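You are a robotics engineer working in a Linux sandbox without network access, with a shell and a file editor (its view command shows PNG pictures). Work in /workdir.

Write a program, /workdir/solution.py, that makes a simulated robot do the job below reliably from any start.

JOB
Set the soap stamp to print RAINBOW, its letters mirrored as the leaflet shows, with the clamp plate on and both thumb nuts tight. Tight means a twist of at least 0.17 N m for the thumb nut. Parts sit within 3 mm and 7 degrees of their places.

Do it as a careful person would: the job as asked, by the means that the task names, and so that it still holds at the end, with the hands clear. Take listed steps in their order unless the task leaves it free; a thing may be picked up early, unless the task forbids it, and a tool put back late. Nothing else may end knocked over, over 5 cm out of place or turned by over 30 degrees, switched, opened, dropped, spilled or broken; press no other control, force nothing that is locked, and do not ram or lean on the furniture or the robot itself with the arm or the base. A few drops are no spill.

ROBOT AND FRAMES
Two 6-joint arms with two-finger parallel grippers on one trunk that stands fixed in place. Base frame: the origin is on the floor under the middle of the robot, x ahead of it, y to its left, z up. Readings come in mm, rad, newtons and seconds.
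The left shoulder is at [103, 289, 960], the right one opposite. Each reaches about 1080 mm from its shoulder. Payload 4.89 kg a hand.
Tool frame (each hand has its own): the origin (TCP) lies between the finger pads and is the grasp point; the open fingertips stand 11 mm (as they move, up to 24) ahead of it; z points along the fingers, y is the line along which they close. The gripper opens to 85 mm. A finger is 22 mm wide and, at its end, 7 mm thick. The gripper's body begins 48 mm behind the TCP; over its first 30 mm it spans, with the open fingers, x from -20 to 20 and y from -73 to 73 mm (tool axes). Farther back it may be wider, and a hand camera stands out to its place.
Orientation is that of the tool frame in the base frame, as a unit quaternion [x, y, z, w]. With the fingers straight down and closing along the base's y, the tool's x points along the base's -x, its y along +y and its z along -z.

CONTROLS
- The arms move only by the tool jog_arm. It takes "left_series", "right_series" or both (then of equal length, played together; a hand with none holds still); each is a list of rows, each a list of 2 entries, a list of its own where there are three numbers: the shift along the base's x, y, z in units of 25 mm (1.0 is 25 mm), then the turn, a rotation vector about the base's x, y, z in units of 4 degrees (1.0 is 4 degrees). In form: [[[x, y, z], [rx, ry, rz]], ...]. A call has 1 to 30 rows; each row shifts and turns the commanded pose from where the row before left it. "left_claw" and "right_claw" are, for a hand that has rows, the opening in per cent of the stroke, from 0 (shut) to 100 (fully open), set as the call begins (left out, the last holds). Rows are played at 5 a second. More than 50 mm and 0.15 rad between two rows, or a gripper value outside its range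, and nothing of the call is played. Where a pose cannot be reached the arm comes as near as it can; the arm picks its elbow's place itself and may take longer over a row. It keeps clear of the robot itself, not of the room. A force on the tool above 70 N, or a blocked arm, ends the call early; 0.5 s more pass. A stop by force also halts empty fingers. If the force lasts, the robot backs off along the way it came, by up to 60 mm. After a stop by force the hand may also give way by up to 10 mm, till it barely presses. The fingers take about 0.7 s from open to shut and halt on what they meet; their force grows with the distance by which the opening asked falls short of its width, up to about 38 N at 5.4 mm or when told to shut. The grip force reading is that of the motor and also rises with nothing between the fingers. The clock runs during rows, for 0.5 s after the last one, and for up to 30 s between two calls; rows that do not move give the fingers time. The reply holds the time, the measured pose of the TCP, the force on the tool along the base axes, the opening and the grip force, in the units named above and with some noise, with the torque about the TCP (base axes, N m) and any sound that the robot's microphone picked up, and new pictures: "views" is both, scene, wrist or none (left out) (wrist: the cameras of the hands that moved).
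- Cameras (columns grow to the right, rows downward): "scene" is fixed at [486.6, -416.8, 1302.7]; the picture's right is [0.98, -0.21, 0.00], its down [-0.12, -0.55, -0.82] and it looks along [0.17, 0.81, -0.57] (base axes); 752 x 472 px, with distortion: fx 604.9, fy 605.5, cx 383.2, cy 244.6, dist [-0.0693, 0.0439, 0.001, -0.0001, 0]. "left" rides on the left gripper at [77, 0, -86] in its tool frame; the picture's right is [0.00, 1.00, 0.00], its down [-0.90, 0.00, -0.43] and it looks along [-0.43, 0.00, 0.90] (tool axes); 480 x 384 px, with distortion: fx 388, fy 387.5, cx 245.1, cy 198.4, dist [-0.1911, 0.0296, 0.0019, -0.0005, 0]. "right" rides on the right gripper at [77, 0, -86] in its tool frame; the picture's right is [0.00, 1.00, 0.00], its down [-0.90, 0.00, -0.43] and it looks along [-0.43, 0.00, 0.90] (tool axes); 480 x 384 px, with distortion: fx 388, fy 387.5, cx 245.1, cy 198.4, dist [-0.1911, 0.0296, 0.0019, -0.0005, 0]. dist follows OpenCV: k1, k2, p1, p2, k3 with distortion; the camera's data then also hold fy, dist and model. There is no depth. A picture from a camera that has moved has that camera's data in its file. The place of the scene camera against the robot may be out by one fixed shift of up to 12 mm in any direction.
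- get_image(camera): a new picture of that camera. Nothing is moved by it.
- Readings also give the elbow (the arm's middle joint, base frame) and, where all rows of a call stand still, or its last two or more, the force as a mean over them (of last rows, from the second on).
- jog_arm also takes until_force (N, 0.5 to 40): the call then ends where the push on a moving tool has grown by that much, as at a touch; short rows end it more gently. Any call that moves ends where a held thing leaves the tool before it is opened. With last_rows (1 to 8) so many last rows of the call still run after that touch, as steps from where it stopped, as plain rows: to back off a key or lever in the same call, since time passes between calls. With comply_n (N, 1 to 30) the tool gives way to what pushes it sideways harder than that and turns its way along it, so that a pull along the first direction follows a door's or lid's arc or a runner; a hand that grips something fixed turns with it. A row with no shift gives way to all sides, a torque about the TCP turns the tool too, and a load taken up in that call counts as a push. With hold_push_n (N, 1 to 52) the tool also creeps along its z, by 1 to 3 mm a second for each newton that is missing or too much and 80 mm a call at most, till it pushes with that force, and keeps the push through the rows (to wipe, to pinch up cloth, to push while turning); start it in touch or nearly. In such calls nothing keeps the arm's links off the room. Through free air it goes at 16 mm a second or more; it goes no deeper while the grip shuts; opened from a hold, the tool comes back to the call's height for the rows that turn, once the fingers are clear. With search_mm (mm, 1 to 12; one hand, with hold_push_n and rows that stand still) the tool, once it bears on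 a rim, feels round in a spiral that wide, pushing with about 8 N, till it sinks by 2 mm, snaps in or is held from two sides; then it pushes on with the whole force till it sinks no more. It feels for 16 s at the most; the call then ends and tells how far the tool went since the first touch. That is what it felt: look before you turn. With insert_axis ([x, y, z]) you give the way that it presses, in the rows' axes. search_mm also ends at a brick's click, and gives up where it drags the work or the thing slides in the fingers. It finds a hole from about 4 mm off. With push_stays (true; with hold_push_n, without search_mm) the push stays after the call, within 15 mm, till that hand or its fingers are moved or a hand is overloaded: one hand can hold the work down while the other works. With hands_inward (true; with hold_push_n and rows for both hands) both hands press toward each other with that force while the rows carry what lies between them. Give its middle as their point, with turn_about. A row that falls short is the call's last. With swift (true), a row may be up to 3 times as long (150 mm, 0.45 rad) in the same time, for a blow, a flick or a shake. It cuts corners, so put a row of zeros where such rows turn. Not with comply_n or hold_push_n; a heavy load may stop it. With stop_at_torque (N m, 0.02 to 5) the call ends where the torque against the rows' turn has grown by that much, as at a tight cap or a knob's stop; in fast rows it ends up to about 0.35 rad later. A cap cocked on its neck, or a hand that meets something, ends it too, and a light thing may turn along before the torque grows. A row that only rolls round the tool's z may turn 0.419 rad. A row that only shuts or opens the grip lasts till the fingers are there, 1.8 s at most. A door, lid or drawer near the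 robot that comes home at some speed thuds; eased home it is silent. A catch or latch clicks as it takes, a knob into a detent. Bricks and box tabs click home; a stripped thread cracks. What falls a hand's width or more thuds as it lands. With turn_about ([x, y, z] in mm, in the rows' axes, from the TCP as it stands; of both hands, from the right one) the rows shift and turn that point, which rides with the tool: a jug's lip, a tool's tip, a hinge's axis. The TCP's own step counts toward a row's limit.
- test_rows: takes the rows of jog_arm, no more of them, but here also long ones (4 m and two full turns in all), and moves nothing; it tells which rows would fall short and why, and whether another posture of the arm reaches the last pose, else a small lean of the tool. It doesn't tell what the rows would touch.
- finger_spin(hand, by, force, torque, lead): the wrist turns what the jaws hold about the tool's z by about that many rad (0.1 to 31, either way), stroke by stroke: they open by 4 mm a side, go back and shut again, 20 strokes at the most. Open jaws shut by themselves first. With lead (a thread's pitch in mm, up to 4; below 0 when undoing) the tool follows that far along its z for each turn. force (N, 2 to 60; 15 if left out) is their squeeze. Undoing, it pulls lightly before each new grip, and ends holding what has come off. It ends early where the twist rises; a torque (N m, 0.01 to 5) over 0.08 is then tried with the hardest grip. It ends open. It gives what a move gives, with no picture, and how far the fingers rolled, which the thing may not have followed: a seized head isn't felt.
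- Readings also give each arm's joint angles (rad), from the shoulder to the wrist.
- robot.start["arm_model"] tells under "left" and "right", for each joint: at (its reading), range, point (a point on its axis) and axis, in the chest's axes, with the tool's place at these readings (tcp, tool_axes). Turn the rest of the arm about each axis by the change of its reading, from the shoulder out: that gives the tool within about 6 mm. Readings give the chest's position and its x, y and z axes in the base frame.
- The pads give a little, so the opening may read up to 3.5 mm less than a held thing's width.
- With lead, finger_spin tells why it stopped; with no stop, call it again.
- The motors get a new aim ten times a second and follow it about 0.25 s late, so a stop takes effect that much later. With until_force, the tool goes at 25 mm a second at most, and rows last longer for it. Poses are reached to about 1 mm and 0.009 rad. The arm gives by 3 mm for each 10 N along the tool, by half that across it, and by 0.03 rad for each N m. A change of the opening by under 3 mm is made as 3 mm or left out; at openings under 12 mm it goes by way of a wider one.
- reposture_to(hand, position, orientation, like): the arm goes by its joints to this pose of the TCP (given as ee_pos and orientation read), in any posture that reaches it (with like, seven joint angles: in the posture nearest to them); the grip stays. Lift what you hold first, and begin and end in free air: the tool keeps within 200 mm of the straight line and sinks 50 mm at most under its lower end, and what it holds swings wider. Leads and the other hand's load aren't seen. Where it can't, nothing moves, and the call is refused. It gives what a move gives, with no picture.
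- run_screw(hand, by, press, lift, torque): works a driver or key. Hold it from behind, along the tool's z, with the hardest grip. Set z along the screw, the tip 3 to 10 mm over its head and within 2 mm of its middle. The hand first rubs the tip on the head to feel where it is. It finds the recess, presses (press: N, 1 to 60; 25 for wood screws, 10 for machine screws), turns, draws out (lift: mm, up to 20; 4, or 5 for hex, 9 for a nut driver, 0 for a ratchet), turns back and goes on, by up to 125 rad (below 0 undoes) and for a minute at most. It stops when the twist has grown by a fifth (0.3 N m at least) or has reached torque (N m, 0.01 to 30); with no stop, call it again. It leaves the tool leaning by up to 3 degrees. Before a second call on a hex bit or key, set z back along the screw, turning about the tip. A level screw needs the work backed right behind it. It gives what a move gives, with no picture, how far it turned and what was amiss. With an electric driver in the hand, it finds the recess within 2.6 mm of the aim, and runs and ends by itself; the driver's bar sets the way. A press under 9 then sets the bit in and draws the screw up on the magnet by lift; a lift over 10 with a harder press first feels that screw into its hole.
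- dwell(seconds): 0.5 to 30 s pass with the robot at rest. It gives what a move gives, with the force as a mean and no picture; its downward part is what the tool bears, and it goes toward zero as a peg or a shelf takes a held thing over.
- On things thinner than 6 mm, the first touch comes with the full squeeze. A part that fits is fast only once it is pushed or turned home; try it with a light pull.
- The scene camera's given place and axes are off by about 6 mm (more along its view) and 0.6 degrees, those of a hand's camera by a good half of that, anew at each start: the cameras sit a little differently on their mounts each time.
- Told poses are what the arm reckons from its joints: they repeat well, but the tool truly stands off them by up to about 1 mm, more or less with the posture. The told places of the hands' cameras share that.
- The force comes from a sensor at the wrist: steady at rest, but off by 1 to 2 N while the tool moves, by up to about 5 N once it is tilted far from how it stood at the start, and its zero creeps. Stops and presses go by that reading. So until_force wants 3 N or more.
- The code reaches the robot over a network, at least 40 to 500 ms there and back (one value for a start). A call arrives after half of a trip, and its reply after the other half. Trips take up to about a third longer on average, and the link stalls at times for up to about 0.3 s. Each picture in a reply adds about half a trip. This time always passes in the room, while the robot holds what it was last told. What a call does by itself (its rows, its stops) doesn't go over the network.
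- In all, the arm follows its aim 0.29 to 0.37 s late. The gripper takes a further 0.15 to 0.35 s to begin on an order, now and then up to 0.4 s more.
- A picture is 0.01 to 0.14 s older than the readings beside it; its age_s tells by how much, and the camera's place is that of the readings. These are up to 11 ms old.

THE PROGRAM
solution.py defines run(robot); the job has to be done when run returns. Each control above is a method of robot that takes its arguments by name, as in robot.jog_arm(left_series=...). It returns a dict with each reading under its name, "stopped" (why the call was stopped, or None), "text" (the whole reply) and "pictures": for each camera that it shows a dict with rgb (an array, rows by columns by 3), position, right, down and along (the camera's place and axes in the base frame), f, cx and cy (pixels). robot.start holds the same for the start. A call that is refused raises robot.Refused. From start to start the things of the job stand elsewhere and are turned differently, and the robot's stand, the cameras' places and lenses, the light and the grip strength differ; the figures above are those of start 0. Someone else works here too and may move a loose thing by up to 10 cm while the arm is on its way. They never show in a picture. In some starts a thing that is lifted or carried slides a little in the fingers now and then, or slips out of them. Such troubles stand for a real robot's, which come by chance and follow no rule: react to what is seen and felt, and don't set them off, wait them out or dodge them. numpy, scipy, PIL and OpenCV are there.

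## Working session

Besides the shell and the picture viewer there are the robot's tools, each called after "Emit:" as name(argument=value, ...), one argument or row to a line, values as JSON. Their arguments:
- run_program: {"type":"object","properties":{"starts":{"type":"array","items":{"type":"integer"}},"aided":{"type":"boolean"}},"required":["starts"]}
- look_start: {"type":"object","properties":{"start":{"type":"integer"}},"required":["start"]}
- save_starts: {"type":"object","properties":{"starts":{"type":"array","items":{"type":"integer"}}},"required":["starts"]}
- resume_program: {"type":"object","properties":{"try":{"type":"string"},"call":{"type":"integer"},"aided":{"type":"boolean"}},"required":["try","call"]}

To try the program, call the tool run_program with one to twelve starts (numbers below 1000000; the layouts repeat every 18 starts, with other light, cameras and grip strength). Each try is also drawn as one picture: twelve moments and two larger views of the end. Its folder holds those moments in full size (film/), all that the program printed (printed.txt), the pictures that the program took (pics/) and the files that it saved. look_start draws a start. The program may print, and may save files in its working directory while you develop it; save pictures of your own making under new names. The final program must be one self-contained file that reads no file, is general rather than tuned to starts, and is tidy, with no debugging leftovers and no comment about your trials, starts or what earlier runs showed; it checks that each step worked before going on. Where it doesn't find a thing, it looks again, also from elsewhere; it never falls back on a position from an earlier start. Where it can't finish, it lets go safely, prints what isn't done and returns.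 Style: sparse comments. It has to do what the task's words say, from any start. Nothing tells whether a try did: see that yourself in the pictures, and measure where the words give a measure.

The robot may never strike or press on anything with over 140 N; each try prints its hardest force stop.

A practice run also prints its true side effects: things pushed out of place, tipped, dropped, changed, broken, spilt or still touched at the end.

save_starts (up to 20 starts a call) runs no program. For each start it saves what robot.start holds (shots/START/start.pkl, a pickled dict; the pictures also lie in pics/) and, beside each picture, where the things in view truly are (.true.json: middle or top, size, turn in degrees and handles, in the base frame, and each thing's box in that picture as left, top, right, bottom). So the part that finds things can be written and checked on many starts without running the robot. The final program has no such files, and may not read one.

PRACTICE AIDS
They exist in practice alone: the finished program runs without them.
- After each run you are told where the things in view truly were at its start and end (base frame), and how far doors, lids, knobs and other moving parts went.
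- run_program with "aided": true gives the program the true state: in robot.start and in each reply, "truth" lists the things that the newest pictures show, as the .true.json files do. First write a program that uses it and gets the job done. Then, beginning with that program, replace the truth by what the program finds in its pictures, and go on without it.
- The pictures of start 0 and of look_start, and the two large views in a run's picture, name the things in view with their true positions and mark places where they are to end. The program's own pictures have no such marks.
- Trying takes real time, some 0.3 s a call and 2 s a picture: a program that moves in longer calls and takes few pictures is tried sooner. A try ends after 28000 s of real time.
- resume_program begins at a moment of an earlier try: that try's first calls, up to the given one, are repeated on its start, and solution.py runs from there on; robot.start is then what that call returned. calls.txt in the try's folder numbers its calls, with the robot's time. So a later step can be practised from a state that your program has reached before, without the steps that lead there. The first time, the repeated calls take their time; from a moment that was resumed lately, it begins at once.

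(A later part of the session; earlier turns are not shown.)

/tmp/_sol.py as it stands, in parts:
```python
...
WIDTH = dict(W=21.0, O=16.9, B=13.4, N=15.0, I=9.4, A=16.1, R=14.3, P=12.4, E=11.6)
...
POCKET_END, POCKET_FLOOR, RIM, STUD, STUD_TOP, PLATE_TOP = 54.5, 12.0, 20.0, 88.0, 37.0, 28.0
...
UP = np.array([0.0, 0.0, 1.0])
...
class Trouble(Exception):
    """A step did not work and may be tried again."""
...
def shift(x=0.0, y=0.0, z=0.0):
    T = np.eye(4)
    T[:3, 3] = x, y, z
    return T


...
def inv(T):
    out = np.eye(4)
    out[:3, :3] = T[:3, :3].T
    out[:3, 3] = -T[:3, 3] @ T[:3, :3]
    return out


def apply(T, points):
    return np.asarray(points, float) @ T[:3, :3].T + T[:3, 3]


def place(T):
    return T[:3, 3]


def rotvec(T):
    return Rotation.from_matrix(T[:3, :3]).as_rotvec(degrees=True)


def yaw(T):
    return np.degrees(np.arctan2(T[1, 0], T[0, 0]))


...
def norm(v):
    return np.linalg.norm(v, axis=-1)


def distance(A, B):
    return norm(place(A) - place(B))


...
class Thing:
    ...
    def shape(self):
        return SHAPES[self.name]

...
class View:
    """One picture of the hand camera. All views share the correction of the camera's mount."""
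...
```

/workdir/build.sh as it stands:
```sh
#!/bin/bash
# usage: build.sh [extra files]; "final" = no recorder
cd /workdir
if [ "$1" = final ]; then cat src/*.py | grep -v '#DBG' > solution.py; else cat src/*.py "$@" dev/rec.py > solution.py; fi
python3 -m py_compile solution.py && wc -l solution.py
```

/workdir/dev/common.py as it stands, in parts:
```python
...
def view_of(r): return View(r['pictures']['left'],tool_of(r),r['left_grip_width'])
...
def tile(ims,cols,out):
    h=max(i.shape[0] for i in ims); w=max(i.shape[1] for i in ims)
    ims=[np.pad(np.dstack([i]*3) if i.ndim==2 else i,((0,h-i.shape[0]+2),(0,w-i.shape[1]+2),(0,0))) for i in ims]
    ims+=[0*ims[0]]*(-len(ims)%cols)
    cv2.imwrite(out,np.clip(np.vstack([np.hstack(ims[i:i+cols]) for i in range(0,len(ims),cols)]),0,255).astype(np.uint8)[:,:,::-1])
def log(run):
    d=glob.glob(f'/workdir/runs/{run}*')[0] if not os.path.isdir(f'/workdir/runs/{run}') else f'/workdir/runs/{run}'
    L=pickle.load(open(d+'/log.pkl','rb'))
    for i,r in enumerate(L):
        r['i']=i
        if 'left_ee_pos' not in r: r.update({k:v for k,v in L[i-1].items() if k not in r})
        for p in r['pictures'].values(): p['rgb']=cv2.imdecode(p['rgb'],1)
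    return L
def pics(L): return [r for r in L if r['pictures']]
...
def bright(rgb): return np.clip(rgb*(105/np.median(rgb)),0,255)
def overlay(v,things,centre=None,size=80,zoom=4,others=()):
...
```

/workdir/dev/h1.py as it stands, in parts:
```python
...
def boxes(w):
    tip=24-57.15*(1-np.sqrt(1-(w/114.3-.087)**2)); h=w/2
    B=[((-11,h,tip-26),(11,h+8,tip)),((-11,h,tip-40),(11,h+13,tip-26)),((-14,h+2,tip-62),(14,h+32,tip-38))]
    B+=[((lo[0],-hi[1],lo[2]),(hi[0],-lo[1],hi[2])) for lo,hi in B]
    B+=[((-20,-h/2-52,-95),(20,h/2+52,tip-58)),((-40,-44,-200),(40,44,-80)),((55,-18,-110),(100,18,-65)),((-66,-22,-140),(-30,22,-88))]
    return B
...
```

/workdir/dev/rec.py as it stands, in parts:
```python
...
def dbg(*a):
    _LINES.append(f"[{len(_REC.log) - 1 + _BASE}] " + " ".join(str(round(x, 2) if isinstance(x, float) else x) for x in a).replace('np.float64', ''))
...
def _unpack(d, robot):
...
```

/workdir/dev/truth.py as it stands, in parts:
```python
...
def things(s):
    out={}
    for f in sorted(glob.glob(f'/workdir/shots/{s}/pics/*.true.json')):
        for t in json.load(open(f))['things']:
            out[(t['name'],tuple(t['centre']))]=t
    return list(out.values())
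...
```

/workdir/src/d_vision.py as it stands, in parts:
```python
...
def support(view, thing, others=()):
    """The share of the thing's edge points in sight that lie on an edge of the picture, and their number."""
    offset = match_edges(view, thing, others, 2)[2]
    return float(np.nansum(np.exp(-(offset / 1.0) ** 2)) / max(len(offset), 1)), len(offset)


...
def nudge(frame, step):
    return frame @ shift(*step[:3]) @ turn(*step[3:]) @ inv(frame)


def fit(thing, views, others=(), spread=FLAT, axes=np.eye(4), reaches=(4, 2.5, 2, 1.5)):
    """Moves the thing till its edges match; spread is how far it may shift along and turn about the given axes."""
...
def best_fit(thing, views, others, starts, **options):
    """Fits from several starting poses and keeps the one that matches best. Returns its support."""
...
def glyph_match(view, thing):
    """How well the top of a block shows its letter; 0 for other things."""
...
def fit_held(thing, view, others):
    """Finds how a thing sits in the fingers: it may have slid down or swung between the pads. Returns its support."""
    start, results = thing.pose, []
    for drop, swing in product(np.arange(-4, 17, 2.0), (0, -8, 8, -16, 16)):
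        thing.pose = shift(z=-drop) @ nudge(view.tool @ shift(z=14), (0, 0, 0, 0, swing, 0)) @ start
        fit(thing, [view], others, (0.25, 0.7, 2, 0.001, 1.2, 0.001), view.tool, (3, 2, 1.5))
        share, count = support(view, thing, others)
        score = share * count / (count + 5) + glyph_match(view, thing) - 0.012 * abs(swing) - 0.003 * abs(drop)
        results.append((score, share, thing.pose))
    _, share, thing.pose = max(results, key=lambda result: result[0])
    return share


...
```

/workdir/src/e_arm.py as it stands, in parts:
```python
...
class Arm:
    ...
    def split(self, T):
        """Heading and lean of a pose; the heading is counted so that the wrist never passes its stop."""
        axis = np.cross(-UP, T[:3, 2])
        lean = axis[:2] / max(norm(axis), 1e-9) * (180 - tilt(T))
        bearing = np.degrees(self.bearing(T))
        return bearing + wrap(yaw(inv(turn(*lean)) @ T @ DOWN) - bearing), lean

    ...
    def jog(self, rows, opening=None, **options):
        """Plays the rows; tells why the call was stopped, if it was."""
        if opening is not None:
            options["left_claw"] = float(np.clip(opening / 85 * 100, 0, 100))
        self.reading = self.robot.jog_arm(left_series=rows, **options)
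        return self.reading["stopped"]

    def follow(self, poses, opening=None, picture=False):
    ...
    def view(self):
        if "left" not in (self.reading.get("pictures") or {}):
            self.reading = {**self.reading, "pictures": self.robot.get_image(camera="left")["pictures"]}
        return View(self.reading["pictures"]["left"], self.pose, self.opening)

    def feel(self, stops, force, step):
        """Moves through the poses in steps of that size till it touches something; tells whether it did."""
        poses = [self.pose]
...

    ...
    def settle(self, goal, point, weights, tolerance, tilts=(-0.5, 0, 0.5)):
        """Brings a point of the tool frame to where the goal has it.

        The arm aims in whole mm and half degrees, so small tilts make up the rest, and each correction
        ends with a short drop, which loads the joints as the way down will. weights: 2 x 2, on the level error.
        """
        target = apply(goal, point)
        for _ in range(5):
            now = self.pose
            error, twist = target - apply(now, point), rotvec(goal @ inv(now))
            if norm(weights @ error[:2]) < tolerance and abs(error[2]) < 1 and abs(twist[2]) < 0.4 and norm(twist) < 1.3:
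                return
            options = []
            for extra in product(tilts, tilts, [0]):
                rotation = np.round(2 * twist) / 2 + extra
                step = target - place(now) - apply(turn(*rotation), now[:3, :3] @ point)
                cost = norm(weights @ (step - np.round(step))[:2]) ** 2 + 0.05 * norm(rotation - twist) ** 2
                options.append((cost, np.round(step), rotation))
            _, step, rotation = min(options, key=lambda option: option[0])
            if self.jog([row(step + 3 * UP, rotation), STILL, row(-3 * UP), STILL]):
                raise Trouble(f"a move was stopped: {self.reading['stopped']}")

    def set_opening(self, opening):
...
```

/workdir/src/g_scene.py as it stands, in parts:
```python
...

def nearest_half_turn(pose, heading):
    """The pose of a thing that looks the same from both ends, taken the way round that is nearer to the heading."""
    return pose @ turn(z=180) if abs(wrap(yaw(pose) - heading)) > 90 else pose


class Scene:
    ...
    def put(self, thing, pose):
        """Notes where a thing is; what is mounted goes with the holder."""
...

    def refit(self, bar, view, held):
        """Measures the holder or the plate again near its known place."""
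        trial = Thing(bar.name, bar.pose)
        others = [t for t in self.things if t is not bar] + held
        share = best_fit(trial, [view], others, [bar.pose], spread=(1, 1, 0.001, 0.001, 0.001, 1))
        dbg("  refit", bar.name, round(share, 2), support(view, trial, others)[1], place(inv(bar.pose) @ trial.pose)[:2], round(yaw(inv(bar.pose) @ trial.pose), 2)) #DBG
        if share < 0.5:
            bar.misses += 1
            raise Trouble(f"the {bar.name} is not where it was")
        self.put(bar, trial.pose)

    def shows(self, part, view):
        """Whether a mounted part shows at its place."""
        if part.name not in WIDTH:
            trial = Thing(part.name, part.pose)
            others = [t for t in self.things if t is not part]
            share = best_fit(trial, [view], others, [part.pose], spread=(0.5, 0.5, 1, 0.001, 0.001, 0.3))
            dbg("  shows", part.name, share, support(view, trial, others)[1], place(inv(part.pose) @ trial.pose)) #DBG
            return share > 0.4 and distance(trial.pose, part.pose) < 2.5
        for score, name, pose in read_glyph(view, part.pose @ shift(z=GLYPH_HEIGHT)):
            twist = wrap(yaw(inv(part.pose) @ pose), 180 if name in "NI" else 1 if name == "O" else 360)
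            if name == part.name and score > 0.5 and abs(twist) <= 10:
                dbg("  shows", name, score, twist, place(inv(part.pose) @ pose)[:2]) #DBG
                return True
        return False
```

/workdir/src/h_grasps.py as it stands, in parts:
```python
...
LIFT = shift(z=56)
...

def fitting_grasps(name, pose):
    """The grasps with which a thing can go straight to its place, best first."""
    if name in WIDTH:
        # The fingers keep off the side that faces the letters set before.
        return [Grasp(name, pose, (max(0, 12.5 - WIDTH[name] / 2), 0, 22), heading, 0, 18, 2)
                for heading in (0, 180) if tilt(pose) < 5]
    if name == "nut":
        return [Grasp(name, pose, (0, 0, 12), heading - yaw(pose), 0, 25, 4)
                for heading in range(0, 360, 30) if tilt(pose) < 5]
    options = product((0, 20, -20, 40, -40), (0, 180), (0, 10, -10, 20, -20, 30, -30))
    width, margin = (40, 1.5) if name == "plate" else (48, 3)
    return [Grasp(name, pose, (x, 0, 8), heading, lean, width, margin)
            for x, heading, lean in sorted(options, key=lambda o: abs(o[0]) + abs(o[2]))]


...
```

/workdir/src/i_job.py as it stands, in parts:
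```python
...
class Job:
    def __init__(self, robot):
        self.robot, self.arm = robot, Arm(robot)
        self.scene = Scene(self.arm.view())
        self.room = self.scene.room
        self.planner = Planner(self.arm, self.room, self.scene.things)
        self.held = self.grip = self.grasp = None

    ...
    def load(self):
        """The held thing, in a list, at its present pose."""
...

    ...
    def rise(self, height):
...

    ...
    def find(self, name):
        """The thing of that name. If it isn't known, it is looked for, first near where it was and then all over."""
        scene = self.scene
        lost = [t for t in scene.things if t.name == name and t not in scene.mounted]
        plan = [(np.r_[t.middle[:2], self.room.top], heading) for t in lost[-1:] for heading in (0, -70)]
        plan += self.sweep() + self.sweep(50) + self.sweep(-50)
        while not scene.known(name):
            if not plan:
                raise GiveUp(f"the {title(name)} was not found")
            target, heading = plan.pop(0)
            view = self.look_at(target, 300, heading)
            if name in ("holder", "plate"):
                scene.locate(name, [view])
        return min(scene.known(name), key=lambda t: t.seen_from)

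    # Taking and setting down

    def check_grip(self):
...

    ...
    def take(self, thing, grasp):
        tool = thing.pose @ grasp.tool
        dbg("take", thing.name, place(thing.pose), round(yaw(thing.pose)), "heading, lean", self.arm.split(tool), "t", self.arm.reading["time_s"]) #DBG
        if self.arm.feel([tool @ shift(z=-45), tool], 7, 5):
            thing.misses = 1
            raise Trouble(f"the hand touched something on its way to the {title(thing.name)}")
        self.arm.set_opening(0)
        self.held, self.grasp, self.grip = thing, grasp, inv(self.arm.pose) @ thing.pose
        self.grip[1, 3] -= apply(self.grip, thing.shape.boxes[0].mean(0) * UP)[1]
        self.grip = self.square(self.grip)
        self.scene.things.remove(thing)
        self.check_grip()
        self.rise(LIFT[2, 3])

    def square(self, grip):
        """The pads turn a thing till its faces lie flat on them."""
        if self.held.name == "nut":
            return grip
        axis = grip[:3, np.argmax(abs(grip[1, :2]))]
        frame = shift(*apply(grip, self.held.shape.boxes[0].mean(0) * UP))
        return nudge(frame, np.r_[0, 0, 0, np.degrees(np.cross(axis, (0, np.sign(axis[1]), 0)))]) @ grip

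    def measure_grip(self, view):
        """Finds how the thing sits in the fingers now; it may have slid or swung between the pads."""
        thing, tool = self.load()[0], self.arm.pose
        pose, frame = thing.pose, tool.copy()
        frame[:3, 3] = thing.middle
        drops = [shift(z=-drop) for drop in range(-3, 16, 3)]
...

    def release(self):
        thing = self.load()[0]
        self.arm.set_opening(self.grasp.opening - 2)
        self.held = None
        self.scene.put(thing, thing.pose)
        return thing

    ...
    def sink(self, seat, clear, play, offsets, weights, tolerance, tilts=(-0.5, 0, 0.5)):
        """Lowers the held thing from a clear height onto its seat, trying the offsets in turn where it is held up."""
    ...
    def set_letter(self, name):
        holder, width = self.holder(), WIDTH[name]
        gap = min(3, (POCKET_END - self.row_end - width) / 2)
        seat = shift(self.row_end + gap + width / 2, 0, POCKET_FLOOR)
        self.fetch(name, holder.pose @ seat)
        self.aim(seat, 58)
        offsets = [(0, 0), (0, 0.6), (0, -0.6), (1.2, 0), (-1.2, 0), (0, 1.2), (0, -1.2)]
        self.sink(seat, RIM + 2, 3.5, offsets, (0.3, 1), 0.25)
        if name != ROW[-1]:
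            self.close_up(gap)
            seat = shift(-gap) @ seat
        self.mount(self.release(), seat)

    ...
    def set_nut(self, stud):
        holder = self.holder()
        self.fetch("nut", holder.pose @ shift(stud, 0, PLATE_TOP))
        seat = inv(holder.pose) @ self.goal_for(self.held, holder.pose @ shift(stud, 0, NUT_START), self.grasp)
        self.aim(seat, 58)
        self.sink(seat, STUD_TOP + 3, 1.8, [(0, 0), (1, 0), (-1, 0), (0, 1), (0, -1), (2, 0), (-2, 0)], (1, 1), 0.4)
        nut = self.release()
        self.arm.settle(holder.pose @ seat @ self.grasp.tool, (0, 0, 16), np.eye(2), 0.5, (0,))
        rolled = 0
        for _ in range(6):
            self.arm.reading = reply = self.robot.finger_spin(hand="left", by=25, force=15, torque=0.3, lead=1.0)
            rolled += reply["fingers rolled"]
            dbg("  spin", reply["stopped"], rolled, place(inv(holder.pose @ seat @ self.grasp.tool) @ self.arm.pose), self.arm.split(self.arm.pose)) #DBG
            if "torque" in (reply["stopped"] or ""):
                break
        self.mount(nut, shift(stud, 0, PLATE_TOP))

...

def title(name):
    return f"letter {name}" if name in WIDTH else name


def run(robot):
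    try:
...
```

```bash
cd /workdir && python3 - <<'EOF'
p='src/d_vision.py'; s=open(p).read()
s=s.replace("np.arange(-4, 17, 2.0), (0, -8, 8, -16, 16)","np.arange(0, 17, 2.0), (0, -8, 8, -16, 16)")
s=s.replace("- 0.012 * abs(swing) - 0.003 * abs(drop)","- 0.025 * abs(swing) - 0.004 * drop")
s=s.replace("(0.25, 0.7, 2, 0.001, 1.2, 0.001)","(0.15, 0.4, 2, 0.001, 0.6, 0.001)")
open(p,'w').write(s)

p='src/e_arm.py'; s=open(p).read()
s=s.replace('''        self.reading = self.robot.jog_arm(left_series=rows, **options)
        return self.reading["stopped"]
''','''        return self.call("jog_arm", left_series=rows, **options)

    def call(self, control, **arguments):
        try:
            self.reading = getattr(self.robot, control)(**arguments)
        except self.robot.Refused as refusal:
            raise Trouble(f"a move was refused: {refusal}")
        return self.reading["stopped"]
''')
s=s.replace('''        """Plays the rows; tells why the call was stopped, if it was."""
''','')
s=s.replace('''    def call(self, control, **arguments):
''','''    def call(self, control, **arguments):
        """Tells why the call was stopped, if it was."""
''')
s=s.replace('''        target = apply(goal, point)
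        for _ in range(5):
''','''        target = apply(goal, point)
        if distance(self.pose, goal) > 8 or norm(rotvec(goal @ inv(self.pose))) > 4:
            self.feel([goal], 5, 3)
        for _ in range(5):
''')
open(p,'w').write(s)

p='src/g_scene.py'; s=open(p).read()
a=s.index('    def refit'); b=s.index('    def shows')
s=s[:a]+'''    def refit(self, thing, view, held=()):
        """Measures a thing again near its known place."""
        trial, others = Thing(thing.name, thing.pose), [t for t in self.things if t is not thing] + list(held)
        share = best_fit(trial, [view], others, [thing.pose], spread=(1, 1, 0.001, 0.001, 0.001, 150 / thing.shape.radius))
        dbg("  refit", thing.name, share, support(view, trial, others)[1], glyph_match(view, trial), place(inv(thing.pose) @ trial.pose)[:2], yaw(inv(thing.pose) @ trial.pose)) #DBG
        if share < 0.38 or thing.name in WIDTH and glyph_match(view, trial) < 0.35:
            thing.misses = 1
            raise Trouble(f"the {title(thing.name)} is not where it was")
        self.put(thing, trial.pose)

'''+s[b:]
s=s.replace('''def nearest_half_turn''','''def title(name):
    return f"letter {name}" if name in WIDTH else name


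def nearest_half_turn''')
open(p,'w').write(s)

p='src/i_job.py'; s=open(p).read()
s=s.replace('''def title(name):
    return f"letter {name}" if name in WIDTH else name


''','')
s=s.replace('''            if name in ("holder", "plate"):
                self.scene.refit(thing, view, [])
            elif thing.seen_in is not view or thing.name != name:
                thing.misses = 1
                raise Trouble(f"the {title(name)} is not where it was")
''','''            if thing.misses or thing.name != name:
                raise Trouble(f"the {title(name)} is not where it was")
            if thing.seen_in is not view:
                self.scene.refit(thing, view)
''')
a=s.index('        self.arm.set_opening(0)'); b=s.index('    def release')
s=s[:a]+'''        self.arm.set_opening(0)
        self.scene.things.remove(thing)
        self.held, self.grasp = thing, grasp
        self.grip = squared(inv(self.arm.pose) @ thing.pose, thing)
        self.check_grip()
        before = self.grip #DBG
        self.load()
        fit(thing, [self.arm.view()], self.scene.things, (1.5, 1.5, 0.001, 0.001, 0.001, 0.001), reaches=(3, 2, 1.5))
        self.grip = self.first_grip = inv(self.arm.pose) @ thing.pose
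        dbg("  first", place(self.grip) - place(before), support(self.arm.view(), thing, self.scene.things)) #DBG
        self.rise(LIFT[2, 3])

    def measure_grip(self, view):
        self.held.pose = self.arm.pose @ self.first_grip
        share = fit_held(self.held, view, self.scene.things)
        grip = inv(self.arm.pose) @ self.held.pose
        dbg("  grip", self.held.name, share, support(view, self.held, self.scene.things)[1], glyph_match(view, self.held), place(grip) - place(self.first_grip), rotvec(grip @ inv(self.first_grip))[1]) #DBG
        if share > 0.38:
            self.grip = grip

'''+s[b:]
s=s.replace(", [])\n",")\n").replace("best_fit(trial, [view])","best_fit(trial, [view], [])")
s=s.replace("self.held = self.grip = self.grasp = None","self.held = self.grasp = self.grip = self.first_grip = None")
s=s.replace("self.sink(seat, RIM + 2, 3.5,","self.sink(seat, RIM + 2.5, 3.5,")
s=s.replace('''            self.arm.reading = reply = self.robot.finger_spin(hand="left", by=25, force=15, torque=0.3, lead=1.0)
            rolled += reply["fingers rolled"]
            dbg("  spin", reply["stopped"],''','''            stopped = self.arm.call("finger_spin", hand="left", by=25, force=15, torque=0.3, lead=1.0)
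            rolled += self.arm.reading["fingers rolled"]
            dbg("  spin", stopped,''').replace('''if "torque" in (reply["stopped"] or ""):''','''if "torque" in (stopped or ""):''')
open(p,'w').write(s)

p='src/h_grasps.py'; s=open(p).read()
s=s.replace('''def fitting_grasps''','''def squared(grip, thing):
    """The pads draw a thing to their middle and turn it till its faces lie flat on them."""
    middle = apply(grip, thing.shape.boxes[0].mean(0) * UP)
    axis = grip[:3, np.argmax(abs(grip[1, :2]))]
    twist = np.degrees(np.cross(axis, (0, np.sign(axis[1]), 0))) * (thing.name != "nut")
    return nudge(shift(*middle), np.r_[0, -middle[1], 0, twist]) @ grip


def fitting_grasps''')
open(p,'w').write(s)
EOF
grep -n "refit(" src/i_job.py | cut -c1-140; ./build.sh; cat > dev/stats.py <<'EOF'
import sys,re,glob,numpy as np,collections
np.set_printoptions(precision=2,suppress=True,linewidth=200)
D=collections.defaultdict(list)
for f in sorted(f for a in sys.argv[1:] for f in glob.glob(f'/workdir/runs/{a}*/dbg.txt')):
    run=f.split('/')[-2]; name=''
    for l in open(f):
        w=l.split(); num=lambda s:[float(x) for x in re.findall(r'-?\d+\.?\d*',s)]
        if len(w)<2: continue
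        kind=lambda n:'block' if len(n)==1 else n
        if w[1]=='take': name=w[2]
        if w[1] in('grip','refit','shows'): D[w[1],kind(w[2])].append(num(l.split(w[2],1)[1] if len(w[2])>1 else l.split(' '+w[2]+' ',1)[1]))
        if w[1]=='first': D['first',kind(name)].append(num(l.split('first')[1]))
        if w[1]=='sink':
            D['sink',kind(name)].append(num(l.split('sink')[1]))
            if '(0, 0)' not in l: print(run,name,l.strip()[:120])
        if w[1]=='grip':
            v=D['grip',kind(w[2])][-1]
            if abs(v[-2])>2 or abs(v[-1])>3 or v[0]<.45: print(run,l.strip()[:120])
        if w[1] in('TROUBLE','move'): print(run,l.strip()[:150])
for k,v in sorted(D.items()):
    A=np.array([x for x in v if len(x)==len(v[0])]); print(k,len(A),'med',np.median(A,0),'\n     lo',np.percentile(A,2,0),'hi',np.percentile(A,98,0))
EOF
```

```text
148:                self.scene.refit(thing, view)
217:        self.scene.refit(holder, self.look_at(holder.middle, 230, 0))
230:                        self.scene.refit(holder, self.look(holder.pose @ grasp.tool @ HOVER, grasp.opening))
233:                        self.scene.refit(holder, self.look_at(holder.middle, 230, 0))
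252:        self.scene.refit(self.scene.holder, view, self.load())
264:                self.scene.refit(holder, view, self.load())
284:            scene.refit(scene.holder, view)
1483 solution.py
```

Emit:
run_program(
  starts=[65,57,64,71,63],
)

```text
start 65: the program ran to its end; ended at 744 s after 206 calls; force stops 0; side effects: none; picture: runs/015_start65/film.png
truly, at the start (base frame, mm): stamp holder middle [703.0, 391.0, 758.0], turned 116.0 degrees; w letter block middle [535.0, 409.0, 758.0], turned 93.0 degrees; o letter block middle [611.0, 156.0, 758.0], turned -86.0 degrees; b letter block middle [783.0, 183.0, 758.0], turned -176.0 degrees; n letter block middle [535.0, 254.0, 758.0], turned -114.0 degrees; i letter block middle [597.0, 349.0, 758.0], turned -84.0 degrees; a letter block middle [622.0, 69.0, 758.0], turned 10.0 degrees; r letter block middle [640.0, -17.0, 758.0], turned 179.0 degrees; clamp plate middle [720.0, 126.0, 758.0], turned -82.0 degrees; thumb nut middle [556.0, 40.0, 747.0], turned -4.0 degrees; thumb nut middle [575.0, 205.0, 747.0], turned 90.0 degrees; e letter block middle [536.0, 158.0, 758.0], turned -88.0 degrees; lid middle [818.0, -112.0, 845.0], turned -40.0 degrees; p letter block middle [543.0, 346.0, 758.0], turned -87.0 degrees; purple dye bottle middle [767.0, -150.0, 805.0], turned -20.0 degrees; plate rest middle [720.0, 126.0, 747.0], turned -82.0 degrees
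truly, at the end (base frame, mm): stamp holder middle [723.0, 311.0, 758.0], turned 140.0 degrees; w letter block middle [689.0, 340.0, 770.0], turned -40.0 degrees; o letter block middle [704.0, 327.0, 770.0], turned 140.0 degrees; b letter block middle [716.0, 318.0, 770.0], turned -40.0 degrees; n letter block middle [726.0, 308.0, 770.0], turned 140.0 degrees; i letter block middle [736.0, 301.0, 770.0], turned -40.0 degrees; a letter block middle [746.0, 292.0, 770.0], turned -40.0 degrees; r letter block middle [758.0, 282.0, 770.0], turned -39.0 degrees; clamp plate middle [722.0, 312.0, 764.0], turned -40.0 degrees; thumb nut middle [655.0, 367.0, 775.0], turned -10.0 degrees; thumb nut middle [791.0, 255.0, 775.0], turned 65.0 degrees; p letter block middle [543.0, 346.0, 758.0], turned -87.0 degrees; plate rest middle [720.0, 126.0, 747.0], turned -82.0 degrees; leaflet middle [957.0, 256.0, 873.0], turned -102.0 degrees; e letter block middle [536.0, 158.0, 758.0], turned -88.0 degrees; lid middle [818.0, -112.0, 845.0], turned -40.0 degrees

start 57: the program ran to its end; ended at 870 s after 277 calls; force stops 0; side effects: none; picture: runs/015_start57/film.png
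truly, at the start (base frame, mm): stamp holder middle [704.0, 161.0, 758.0], turned -89.0 degrees; w letter block middle [623.0, 194.0, 758.0], turned -169.0 degrees; o letter block middle [694.0, 16.0, 758.0], turned 163.0 degrees; b letter block middle [631.0, 289.0, 758.0], turned -152.0 degrees; n letter block middle [827.0, 276.0, 758.0], turned -172.0 degrees; i letter block middle [647.0, 492.0, 758.0], turned 145.0 degrees; a letter block middle [782.0, 298.0, 758.0], turned 152.0 degrees; r letter block middle [789.0, 251.0, 758.0], turned -83.0 degrees; clamp plate middle [811.0, 111.0, 758.0], turned -91.0 degrees; thumb nut middle [662.0, 391.0, 747.0], turned -32.0 degrees; thumb nut middle [623.0, 22.0, 747.0], turned 16.0 degrees; lid middle [867.0, -150.0, 845.0], turned -20.0 degrees; p letter block middle [643.0, 346.0, 758.0], turned -87.0 degrees; purple dye bottle middle [867.0, -150.0, 805.0], turned -20.0 degrees; lid middle [918.0, -112.0, 845.0], turned -40.0 degrees; e letter block middle [636.0, 158.0, 758.0], turned -88.0 degrees
truly, at the end (base frame, mm): stamp holder middle [704.0, 162.0, 758.0], turned -89.0 degrees; w letter block middle [703.0, 206.0, 770.0], turned -88.0 degrees; o letter block middle [704.0, 187.0, 770.0], turned -88.0 degrees; b letter block middle [704.0, 171.0, 770.0], turned -88.0 degrees; n letter block middle [705.0, 157.0, 770.0], turned -88.0 degrees; i letter block middle [705.0, 144.0, 770.0], turned 92.0 degrees; a letter block middle [705.0, 132.0, 770.0], turned -88.0 degrees; r letter block middle [705.0, 116.0, 770.0], turned -88.0 degrees; clamp plate middle [705.0, 162.0, 764.0], turned -89.0 degrees; thumb nut middle [702.0, 250.0, 775.0], turned -98.0 degrees; thumb nut middle [706.0, 74.0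, 775.0], turned -50.0 degrees; e letter block middle [636.0, 158.0, 758.0], turned -88.0 degrees; plate rest middle [811.0, 111.0, 747.0], turned -91.0 degrees; p letter block middle [643.0, 346.0, 758.0], turned -87.0 degrees; leaflet middle [1033.0, 250.0, 873.0], turned -93.0 degrees; lid middle [918.0, -112.0, 845.0], turned -40.0 degrees

start 64: the program ran to its end; ended at 711 s after 219 calls; force stops 0; side effects: none; picture: runs/015_start64/film.png
truly, at the start (base frame, mm): stamp holder middle [724.0, 168.0, 758.0], turned -89.0 degrees; w letter block middle [618.0, 309.0, 758.0], turned -116.0 degrees; o letter block middle [624.0, 71.0, 758.0], turned -102.0 degrees; b letter block middle [711.0, 342.0, 758.0], turned -149.0 degrees; n letter block middle [754.0, 542.0, 758.0], turned 6.0 degrees; i letter block middle [628.0, 111.0, 758.0], turned -165.0 degrees; a letter block middle [651.0, 450.0, 758.0], turned -81.0 degrees; r letter block middle [633.0, 152.0, 758.0], turned 180.0 degrees; clamp plate middle [806.0, 155.0, 758.0], turned -88.0 degrees; thumb nut middle [747.0, 389.0, 747.0], turned 104.0 degrees; thumb nut middle [696.0, 26.0, 747.0], turned -111.0 degrees; lid middle [867.0, -100.0, 845.0], turned -20.0 degrees; p letter block middle [643.0, 396.0, 758.0], turned -87.0 degrees; e letter block middle [636.0, 208.0, 758.0], turned -88.0 degrees; purple dye bottle middle [867.0, -100.0, 805.0], turned -20.0 degrees; lid middle [918.0, -62.0, 845.0], turned -40.0 degrees
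truly, at the end (base frame, mm): stamp holder middle [723.0, 169.0, 758.0], turned -89.0 degrees; i letter block middle [724.0, 152.0, 770.0], turned -89.0 degrees; a letter block middle [724.0, 139.0, 770.0], turned -89.0 degrees; r letter block middle [725.0, 122.0, 770.0], turned -89.0 degrees; clamp plate middle [724.0, 168.0, 764.0], turned -89.0 degrees; thumb nut middle [696.0, 26.0, 747.0], turned -111.0 degrees; plate rest middle [806.0, 155.0, 747.0], turned -88.0 degrees; purple dye bottle middle [867.0, -100.0, 805.0], turned -20.0 degrees; lid middle [867.0, -100.0, 845.0], turned -20.0 degrees; red dye bottle middle [918.0, -62.0, 805.0], turned -40.0 degrees; lid middle [918.0, -62.0, 845.0], turned -40.0 degrees; purple swirl slice middle [896.0, -168.0, 768.0], turned 40.0 degrees; yellow dye bottle middle [954.0, -88.0, 805.0], turned -10.0 degrees; lid middle [954.0, -88.0, 845.0], turned -10.0 degrees; blue swirl slice middle [998.0, -155.0, 768.0], turned 170.0 degrees; blue dye bottle middle [1038.0, -65.0, 805.0], turned 30.0 degrees
no good grasp of the letter I; trying again
the hand touched something on its way to the nut; trying again
the hand touched something on its way to the nut; trying again
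the hand touched something on its way to the nut; trying again
the hand touched something on its way to the nut; trying again
the hand touched something on its way to the nut; trying again
the hand touched something on its way to the nut; trying again
not finished: the hand touched something on its way to the nut

start 71: the program ran to its end; ended at 687 s after 203 calls; force stops 0; side effects: none; picture: runs/015_start71/film.png
truly, at the start (base frame, mm): stamp holder middle [575.0, 238.0, 758.0], turned -102.0 degrees; w letter block middle [628.0, 455.0, 758.0], turned -150.0 degrees; o letter block middle [488.0, 581.0, 758.0], turned 141.0 degrees; b letter block middle [493.0, 439.0, 758.0], turned -103.0 degrees; n letter block middle [630.0, 645.0, 758.0], turned 149.0 degrees; i letter block middle [753.0, 266.0, 758.0], turned -146.0 degrees; a letter block middle [649.0, 395.0, 758.0], turned -22.0 degrees; r letter block middle [562.0, 410.0, 758.0], turned -141.0 degrees; clamp plate middle [684.0, 249.0, 758.0], turned -83.0 degrees; thumb nut middle [487.0, 198.0, 747.0], turned -125.0 degrees; thumb nut middle [544.0, 564.0, 747.0], turned 116.0 degrees; p letter block middle [493.0, 496.0, 758.0], turned -87.0 degrees; lid middle [717.0, 0.0, 845.0], turned -20.0 degrees; e letter block middle [486.0, 308.0, 758.0], turned -88.0 degrees; purple dye bottle middle [717.0, 0.0, 805.0], turned -20.0 degrees; lid middle [768.0, 38.0, 845.0], turned -40.0 degrees
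truly, at the end (base frame, mm): stamp holder middle [574.0, 238.0, 758.0], turned -101.0 degrees; w letter block middle [583.0, 282.0, 770.0], turned -101.0 degrees; o letter block middle [579.0, 263.0, 770.0], turned -101.0 degrees; b letter block middle [577.0, 248.0, 770.0], turned -101.0 degrees; n letter block middle [574.0, 234.0, 770.0], turned 79.0 degrees; i letter block middle [571.0, 222.0, 770.0], turned 79.0 degrees; a letter block middle [568.0, 209.0, 770.0], turned -101.0 degrees; r letter block middle [566.0, 194.0, 770.0], turned -101.0 degrees; clamp plate middle [574.0, 239.0, 764.0], turned -101.0 degrees; thumb nut middle [557.0, 152.0, 775.0], turned -157.0 degrees; thumb nut middle [592.0, 325.0, 775.0], turned 172.0 degrees; e letter block middle [486.0, 308.0, 758.0], turned -88.0 degrees; plate rest middle [684.0, 249.0, 747.0], turned -83.0 degrees; lid middle [717.0, 0.0, 845.0], turned -20.0 degrees; lid middle [768.0, 38.0, 845.0], turned -40.0 degrees; purple dye bottle middle [717.0, 0.0, 805.0], turned -20.0 degrees

start 63: the program ran to its end; ended at 717 s after 198 calls; force stops 0; side effects: none; picture: runs/015_start63/film.png
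truly, at the start (base frame, mm): stamp holder middle [825.0, 125.0, 758.0], turned -90.0 degrees; w letter block middle [711.0, 448.0, 758.0], turned 20.0 degrees; o letter block middle [881.0, 240.0, 758.0], turned -9.0 degrees; b letter block middle [736.0, 27.0, 758.0], turned 86.0 degrees; n letter block middle [842.0, 322.0, 758.0], turned 166.0 degrees; i letter block middle [723.0, 120.0, 758.0], turned -107.0 degrees; a letter block middle [694.0, 357.0, 758.0], turned 93.0 degrees; r letter block middle [739.0, 72.0, 758.0], turned 74.0 degrees; clamp plate middle [945.0, 93.0, 758.0], turned -88.0 degrees; thumb nut middle [897.0, 389.0, 747.0], turned -175.0 degrees; thumb nut middle [931.0, 230.0, 747.0], turned -106.0 degrees; p letter block middle [743.0, 346.0, 758.0], turned -87.0 degrees; e letter block middle [736.0, 158.0, 758.0], turned -88.0 degrees
truly, at the end (base frame, mm): stamp holder middle [825.0, 126.0, 758.0], turned -90.0 degrees; w letter block middle [825.0, 170.0, 770.0], turned -90.0 degrees; o letter block middle [826.0, 151.0, 770.0], turned -90.0 degrees; b letter block middle [825.0, 135.0, 770.0], turned -90.0 degrees; n letter block middle [825.0, 121.0, 770.0], turned 90.0 degrees; i letter block middle [826.0, 108.0, 770.0], turned 90.0 degrees; a letter block middle [825.0, 96.0, 770.0], turned -90.0 degrees; r letter block middle [826.0, 80.0, 770.0], turned -90.0 degrees; clamp plate middle [826.0, 126.0, 764.0], turned -90.0 degrees; thumb nut middle [825.0, 38.0, 775.0], turned 93.0 degrees; thumb nut middle [825.0, 214.0, 775.0], turned -166.0 degrees; e letter block middle [736.0, 158.0, 758.0], turned -88.0 degrees; plate rest middle [945.0, 93.0, 747.0], turned -88.0 degrees; lid middle [1018.0, -112.0, 845.0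], turned -40.0 degrees; lid middle [967.0, -150.0, 845.0], turned -20.0 degrees; red dye bottle middle [1018.0, -112.0, 805.0], turned -40.0 degrees
the nut left the fingers; trying again
```

```bash
cd /workdir/dev && python3 stats.py 015 | cut -c1-170; grep -A3 'CHECKPOINT 9' ../runs/015_start64/dbg.txt | head -8; grep -B4 -A4 'nut left' ../runs/015_start63/dbg.txt
```

```text
015_start57 [62]   grip B 0.36 45 0.56 [ 0.11 -0.07  0.25] 0.34
015_start57 B [67]   sink (0, 0.6) [ 0.04  0.39 11.24] True [0.34 0.38 7.14] [-0.61 -0.79  0.9 ]
015_start57 [68]   grip B 0.41 20 0.62 [ 0.01 -0.48 -0.3 ] 0.03
015_start57 B [72]   sink (0, -0.6) [ 0.37 -0.39 11.08] True [ 0.37 -0.48  5.59] [-0.11 -0.8   0.2 ]
015_start57 B [79]   sink (1.2, 0) [ 1.29  0.17 10.75] True [1.19 0.09 6.25] [-0.41 -0.99  1.2 ]
015_start57 B [87]   sink (-1.2, 0) [-1.53  0.18 10.96] True [-1.43  0.19  5.86] [-0.02 -1.1   1.1 ]
015_start57 B [97]   sink (0, 1.2) [ 0.2   1.29 10.11] True [0.29 1.19 7.73] [-0.  -0.3  1.5]
015_start57 [98]   grip B 0.42 21 0.61 [ 0.01 -0.49  0.31] -0.01
015_start57 [101]   grip B 0.58 45 0.65 [-3.27 -0.38 -2.48] -8.09
015_start57 B [104]   sink (0, -1.2) [-0.16 -1.06  9.74] True [-0.07 -1.27  3.54] [ 0.19 -0.6   1.3 ]
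015_start57 [128]   grip N 0.4 36 0.71 [0.02 0.24 0.05] 0.08
015_start57 N [135]   sink (0, 0.6) [ 0.21  0.38 11.34] True [0.01 0.48 6.94] [ 0.29 -0.8   1.1 ]
015_start57 [136]   grip N 0.45 38 0.71 [ 3.45 -0.22  0.1 ] 7.92
015_start57 N [145]   sink (0, -0.6) [-0.16 -0.77 10.09] True [-0.21 -0.62 -0.2 ] [ 0.28 -1.01  1.6 ]
015_start57 [172]   grip I 0.59 47 0.64 [0.02 0.26 2.31] 0.03
015_start57 [220]   grip plate 0.74 197 0.0 [0.08 0.23 2.07] 0.64
015_start63 W [33]   sink (0, 0.6) [-0.18  0.63 11.01] True [-0.18  0.13  0.8 ] [0.1 0.4 0. ]
015_start63 [80]   grip N 0.41 45 0.65 [-0.05  0.13 -0.23] -0.15
015_start63 [126]   grip R 0.68 47 0.67 [0.02 0.13 2.74] -0.02
015_start63 [148] TROUBLE the nut left the fingers [896.1 389.1 768.4] 0.0
015_start64 [108] TROUBLE no good grasp of the letter I [638.8  79.  837.4] 30.5
015_start64 [199] TROUBLE the hand touched something on its way to the nut [696.2  26.1 782.3] 35.2
015_start64 [203] TROUBLE the hand touched something on its way to the nut [696.   25.5 777.1] 36.8
015_start64 [207] TROUBLE the hand touched something on its way to the nut [695.7  25.6 777. ] 36.8
015_start64 [211] TROUBLE the hand touched something on its way to the nut [696.2  25.9 776.7] 37.5
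015_start64 [215] TROUBLE the hand touched something on its way to the nut [696.5  26.9 776.9] 37.5
015_start64 [219] TROUBLE the hand touched something on its way to the nut [696.4  25.7 776.8] 36.8
015_start65 [8] move holder 20 -80 24
015_start65 W [52]   sink (0, 0.6) [-0.09  0.5  10.41] True [-0.    0.71 -0.69] [-0.35  0.1   0.7 ]
015_start65 [73]   grip O 0.37 35 0.44 [ 0.01 -0.23  0.27] 0.06
015_start65 O [77]   sink (0, 0.6) [ 0.25  0.6  11.47] True [ 0.13 -0.02  0.37] [-0.18 -0.41  0.2 ]
015_start65 [138]   grip A 0.65 54 0.71 [-0.11  0.04  3.27] -0.12
015_start65 [154]   grip R 0.44 28 0.66 [-0.09 -0.38 -0.68] -0.24
015_start65 [177]   grip nut 0.66 46 0.0 [ 0.02 -0.02  3.37] 0.03
015_start65 [179]   grip nut 0.7 48 0.0 [ 0.02 -0.19  3.09] -0.01
015_start71 O [42]   sink (0, 0.6) [ 0.07  0.45 10.42] True [0.15 0.57 5.92] [ 0.81 -0.45 -0.  ]
015_start71 O [47]   sink (0, -0.6) [-0.65 -0.69 10.71] True [-0.45 -1.16 -0.99] [0.78 0.67 0.5 ]
015_start71 B [71]   sink (0, 0.6) [ 0.16  0.46 11.07] True [0.25 0.49 6.99] [ 0.49 -0.41  0.9 ]
015_start71 B [78]   sink (0, -0.6) [-0.19 -0.6  10.74] True [ 0.26 -0.31  0.94] [ 0.84 -0.14  0.5 ]
015_start71 [165]   grip plate 0.63 201 0.0 [-0.02 -0.51  2.76] -0.2
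('first', 'block') 42 med [-0.13 -0.06  0.    0.68 54.5 ] 
     lo [-0.74 -0.67 -0.02  0.43 27.  ] hi [ 0.45  0.81  0.24  0.88 73.  ]
('first', 'holder') 1 med [  0.14  -0.43   0.03   0.62 156.  ] 
     lo [  0.14  -0.43   0.03   0.62 156.  ] hi [  0.14  -0.43   0.03   0.62 156.  ]
('first', 'nut') 11 med [-0.21  0.    0.    0.66 50.  ] 
     lo [-1.   -0.27 -0.06  0.58 44.  ] hi [ 0.19  0.2   0.02  0.73 63.6 ]
('first', 'plate') 5 med [ -0.05   0.04   0.     0.62 189.  ] 
     lo [ -0.16  -0.12  -0.02   0.5  180.64] hi [  0.21   0.58   0.     0.67 245.16]
('grip', 'block') 115 med [ 0.68 47.    0.65  0.01  0.03 -0.07  0.02] 
     lo [ 0.4  27.    0.38 -0.28 -0.61 -1.3  -0.74] hi [ 0.92 74.72  0.8   0.19  0.56  2.1   0.57]
('grip', 'holder') 2 med [  0.62 155.     0.    -0.08  -0.12  -0.23   0.44] 
     lo [  0.6  155.     0.    -0.23  -0.22  -0.45   0.33] hi [  0.65 155.     0.     0.07  -0.03   0.     0.54]
('grip', 'nut') 22 med [ 0.67 49.5   0.    0.01  0.01 -0.11  0.01] 
     lo [ 0.6  44.84  0.   -0.01 -0.29 -0.78 -0.13] hi [ 0.78 64.    0.    0.18  0.24  3.25  0.09]
('grip', 'plate') 10 med [  0.69 199.     0.    -0.01  -0.06   0.58  -0.17] 
     lo [  0.59 182.     0.    -0.12  -0.46   0.1   -0.55] hi [  0.81 248.     0.     0.1    0.28   2.64   0.55]
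('refit', 'block') 4 med [ 0.8  80.5   0.77 -0.05  0.15  0.4 ] 
     lo [ 0.77 74.24  0.58 -0.52 -0.66 -2.44] hi [ 0.83 96.16  0.85  0.6   0.45  0.61]
('refit', 'holder') 160 med [  0.66 155.5    0.    -0.02   0.01  -0.01] 
     lo [ 0.52 55.18  0.   -0.91 -0.58 -0.37] hi [  0.88 275.92   0.     0.85   0.68   0.52]
('refit', 'plate') 5 med [  0.72 271.     0.    -0.37   0.38   0.04] 
     lo [  0.67 265.16   0.    -0.78   0.18  -0.07] hi [  0.74 280.2    0.     0.01   0.53   0.12]
('shows', 'block') 35 med [0.87 0.   0.   0.  ] 
     lo [ 0.59 -1.6  -0.79 -0.79] hi [0.94 0.   1.58 0.79]
('shows', 'nut') 9 med [ 0.57 69.   -0.19 -0.31  0.18] 
     lo [ 0.53 68.16 -0.42 -0.63 -0.3 ] hi [ 0.65 69.    0.02  0.35  0.55]
('shows', 'plate') 5 med [  0.83 217.    -0.4   -0.15   0.71] 
     lo [  0.8  201.2   -0.69  -0.38   0.14] hi [  0.86 219.84  -0.15   0.42   1.24]
('sink', 'block') 50 med [ 0.    0.   -0.06 -0.03 10.59 -0.08  0.08  0.27  0.21 -0.35  0.75] 
     lo [-0.02 -0.61 -0.67 -0.78  9.75 -0.55 -1.16 -2.74 -0.41 -1.36 -0.41] hi [ 0.02  0.61  0.55  0.64 11.34  0.68  0.73  7.15  0.92  1.11  3.  ]
('sink', 'nut') 9 med [ 0.    0.   -0.1  -0.04  6.62 -0.03  0.02  0.39 -0.1  -0.27  0.4 ] 
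     lo [ 0.    0.   -0.2  -0.31  6.04 -0.71 -0.33 -0.16 -0.93 -1.51 -0.72] hi [0.   0.   0.32 0.2  7.17 0.53 0.18 0.89 1.14 0.59 1.64]
('sink', 'plate') 5 med [ 0.    0.   -0.21  0.08 31.54 -0.35  0.32 -0.45 -0.21 -0.23  0.3 ] 
     lo [ 0.    0.   -0.3  -0.13 30.98 -0.63 -0.45 -2.62 -0.39 -0.46 -0.29] hi [ 0.    0.    0.11  0.25 31.61  0.61  0.42  0.02  0.35  0.86  1.19]
[197] CHECKPOINT 9 t 646.8
[198] take nut [695.98  25.52 739.9 ] 0 heading, lean ((29.999999999999996), array([0., 0.])) t 649.9
[199] TROUBLE the hand touched something on its way to the nut [696.2  26.1 782.3] 35.2
[199] CHECKPOINT 9 t 653.8
[202] take nut [696.18  25.49 739.9 ] 0 heading, lean ((3.552713678800501e-15), array([ 0., -0.])) t 661.1
[203] TROUBLE the hand touched something on its way to the nut [696.   25.5 777.1] 36.8
[203] CHECKPOINT 9 t 665.4
[206] take nut [695.94  25.81 739.9 ] 0 heading, lean ((1.0658141036401503e-14), array([ 0., -0.])) t 672.7
[145]   refit holder 0.6 139 0.0 [ 0.22 -0.31] -0.38
[145]   shows plate 0.85 200 [-0.47  0.42  0.71]
[145] CHECKPOINT 8 t 296.1
[146] take nut [896.66 388.84 740.15] 0 heading, lean ((30.000000067872463), array([ 4.5 , -7.79])) t 300.8
[148] TROUBLE the nut left the fingers [896.1 389.1 768.4] 0.0
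[148] CHECKPOINT 8 t 306.0
[150] take nut [930.87 230.38 740.15] 0 heading, lean ((29.999999999999996), array([-0.,  0.])) t 309.8
[153]   first [-0.11  0.12  0.  ] (0.6537067978027461, 62)
[155]   grip nut 0.67 62 0.0 [-0.    0.01 -0.32] -0.05
```

```bash
cd /workdir/dev && sed -n '/take B/,/shows B/p' ../runs/015_start57/dbg.txt | cut -c1-120 | head -22; grep room ../runs/015_start64/dbg.txt | cut -c1-150; cat >> common.py <<'EOF'
_r=open('/workdir/dev/rec.py').read()
exec('def _unpack'+_r.split('def _unpack')[1].split('def checkpoint')[0])
def job_at(run,i):
    S=pickle.load(open(f'/workdir/runs/{run}/states.pkl','rb')); return _unpack(S[max(k for k in S if k<=i)],None)
EOF
python3 - <<'EOF'
from common import *
ims=[]
L=log('015_start57'); j=job_at('015_start57',60)
for i in [r['i'] for r in pics(L) if 55<r['i']<66][:3]:
    r=L[i]; View.mount=r['mount']; v=view_of(r); h=j.scene.holder
    fit(h,[v],j.scene.things); print(i)
    ims.append(overlay(v,[h],apply(v.tool,(0,0,25)),240,2,j.scene.things))
L=log('015_start64'); ims.append(bright(L[202]['pictures']['left']['rgb'].astype(float)))
tile(ims[1:],3,'../view/a.png')
EOF
```

```text
[49] take B [630.74 289.46 739.93] -149 heading, lean ((30.904111887603374), array([ 0., -0.])) t 116.4
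[52]   first [-0.63  0.73 -0.  ] (0.7473184310832927, 45)
[54]   grip B 0.74 44 0.63 [-0.2  -0.43  0.04] -0.63
[54]   refit holder 0.65 174 0.0 [ 0.17 -0.07] -0.16
[56]   grip B 0.58 42 0.39 [ 0.04  0.53 -0.33] 0.13
[56]   refit holder 0.55 132 0.0 [-0.08  0.13] -0.24
[58]   sink (0, 0) [-0.42  0.21 10.  ] True [-0.43 -0.39  7.1 ] [-0.22 -0.9   1.6 ]
[59]   grip B 0.57 34 0.31 [0.01 0.45 0.07] 0.06
[62]   grip B 0.36 45 0.56 [ 0.11 -0.07  0.25] 0.34
[62]   refit holder 0.56 128 0.0 [0.29 0.21] -0.18
[67]   sink (0, 0.6) [ 0.04  0.39 11.24] True [0.34 0.38 7.14] [-0.61 -0.79  0.9 ]
[68]   grip B 0.41 20 0.62 [ 0.01 -0.48 -0.3 ] 0.03
[71]   grip B 0.45 45 0.6 [ 0.08 -0.14  0.03] 0.24
[71]   refit holder 0.51 131 0.0 [-0.19 -0.  ] 0.18
[72]   sink (0, -0.6) [ 0.37 -0.39 11.08] True [ 0.37 -0.48  5.59] [-0.11 -0.8   0.2 ]
[73]   grip B 0.53 34 0.37 [ 0.04  0.56 -0.15] 0.18
[76]   grip B 0.57 30 0.63 [ 0.06 -0.52 -0.24] 0.18
[76]   refit holder 0.57 129 0.0 [-0.03  0.28] -0.24
[79]   sink (1.2, 0) [ 1.29  0.17 10.75] True [1.19 0.09 6.25] [-0.41 -0.99  1.2 ]
[80]   grip B 0.48 36 0.68 [-0.   -0.32 -0.44] -0.02
[83]   grip B 0.62 44 0.67 [ 0.12 -0.45  0.15] 0.33
[83]   refit holder 0.51 128 0.0 [ 0.27 -0.28] 0.04
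[7] room {'top': 740.02, 'tone': -0.01, 'right': 12.0, 'left': 597.0, 'front': 582.0, 'slant': -0.28, 'back': 945.0} (array([-4.24,  2.39, -2.86, -0.8
56
59
62
```

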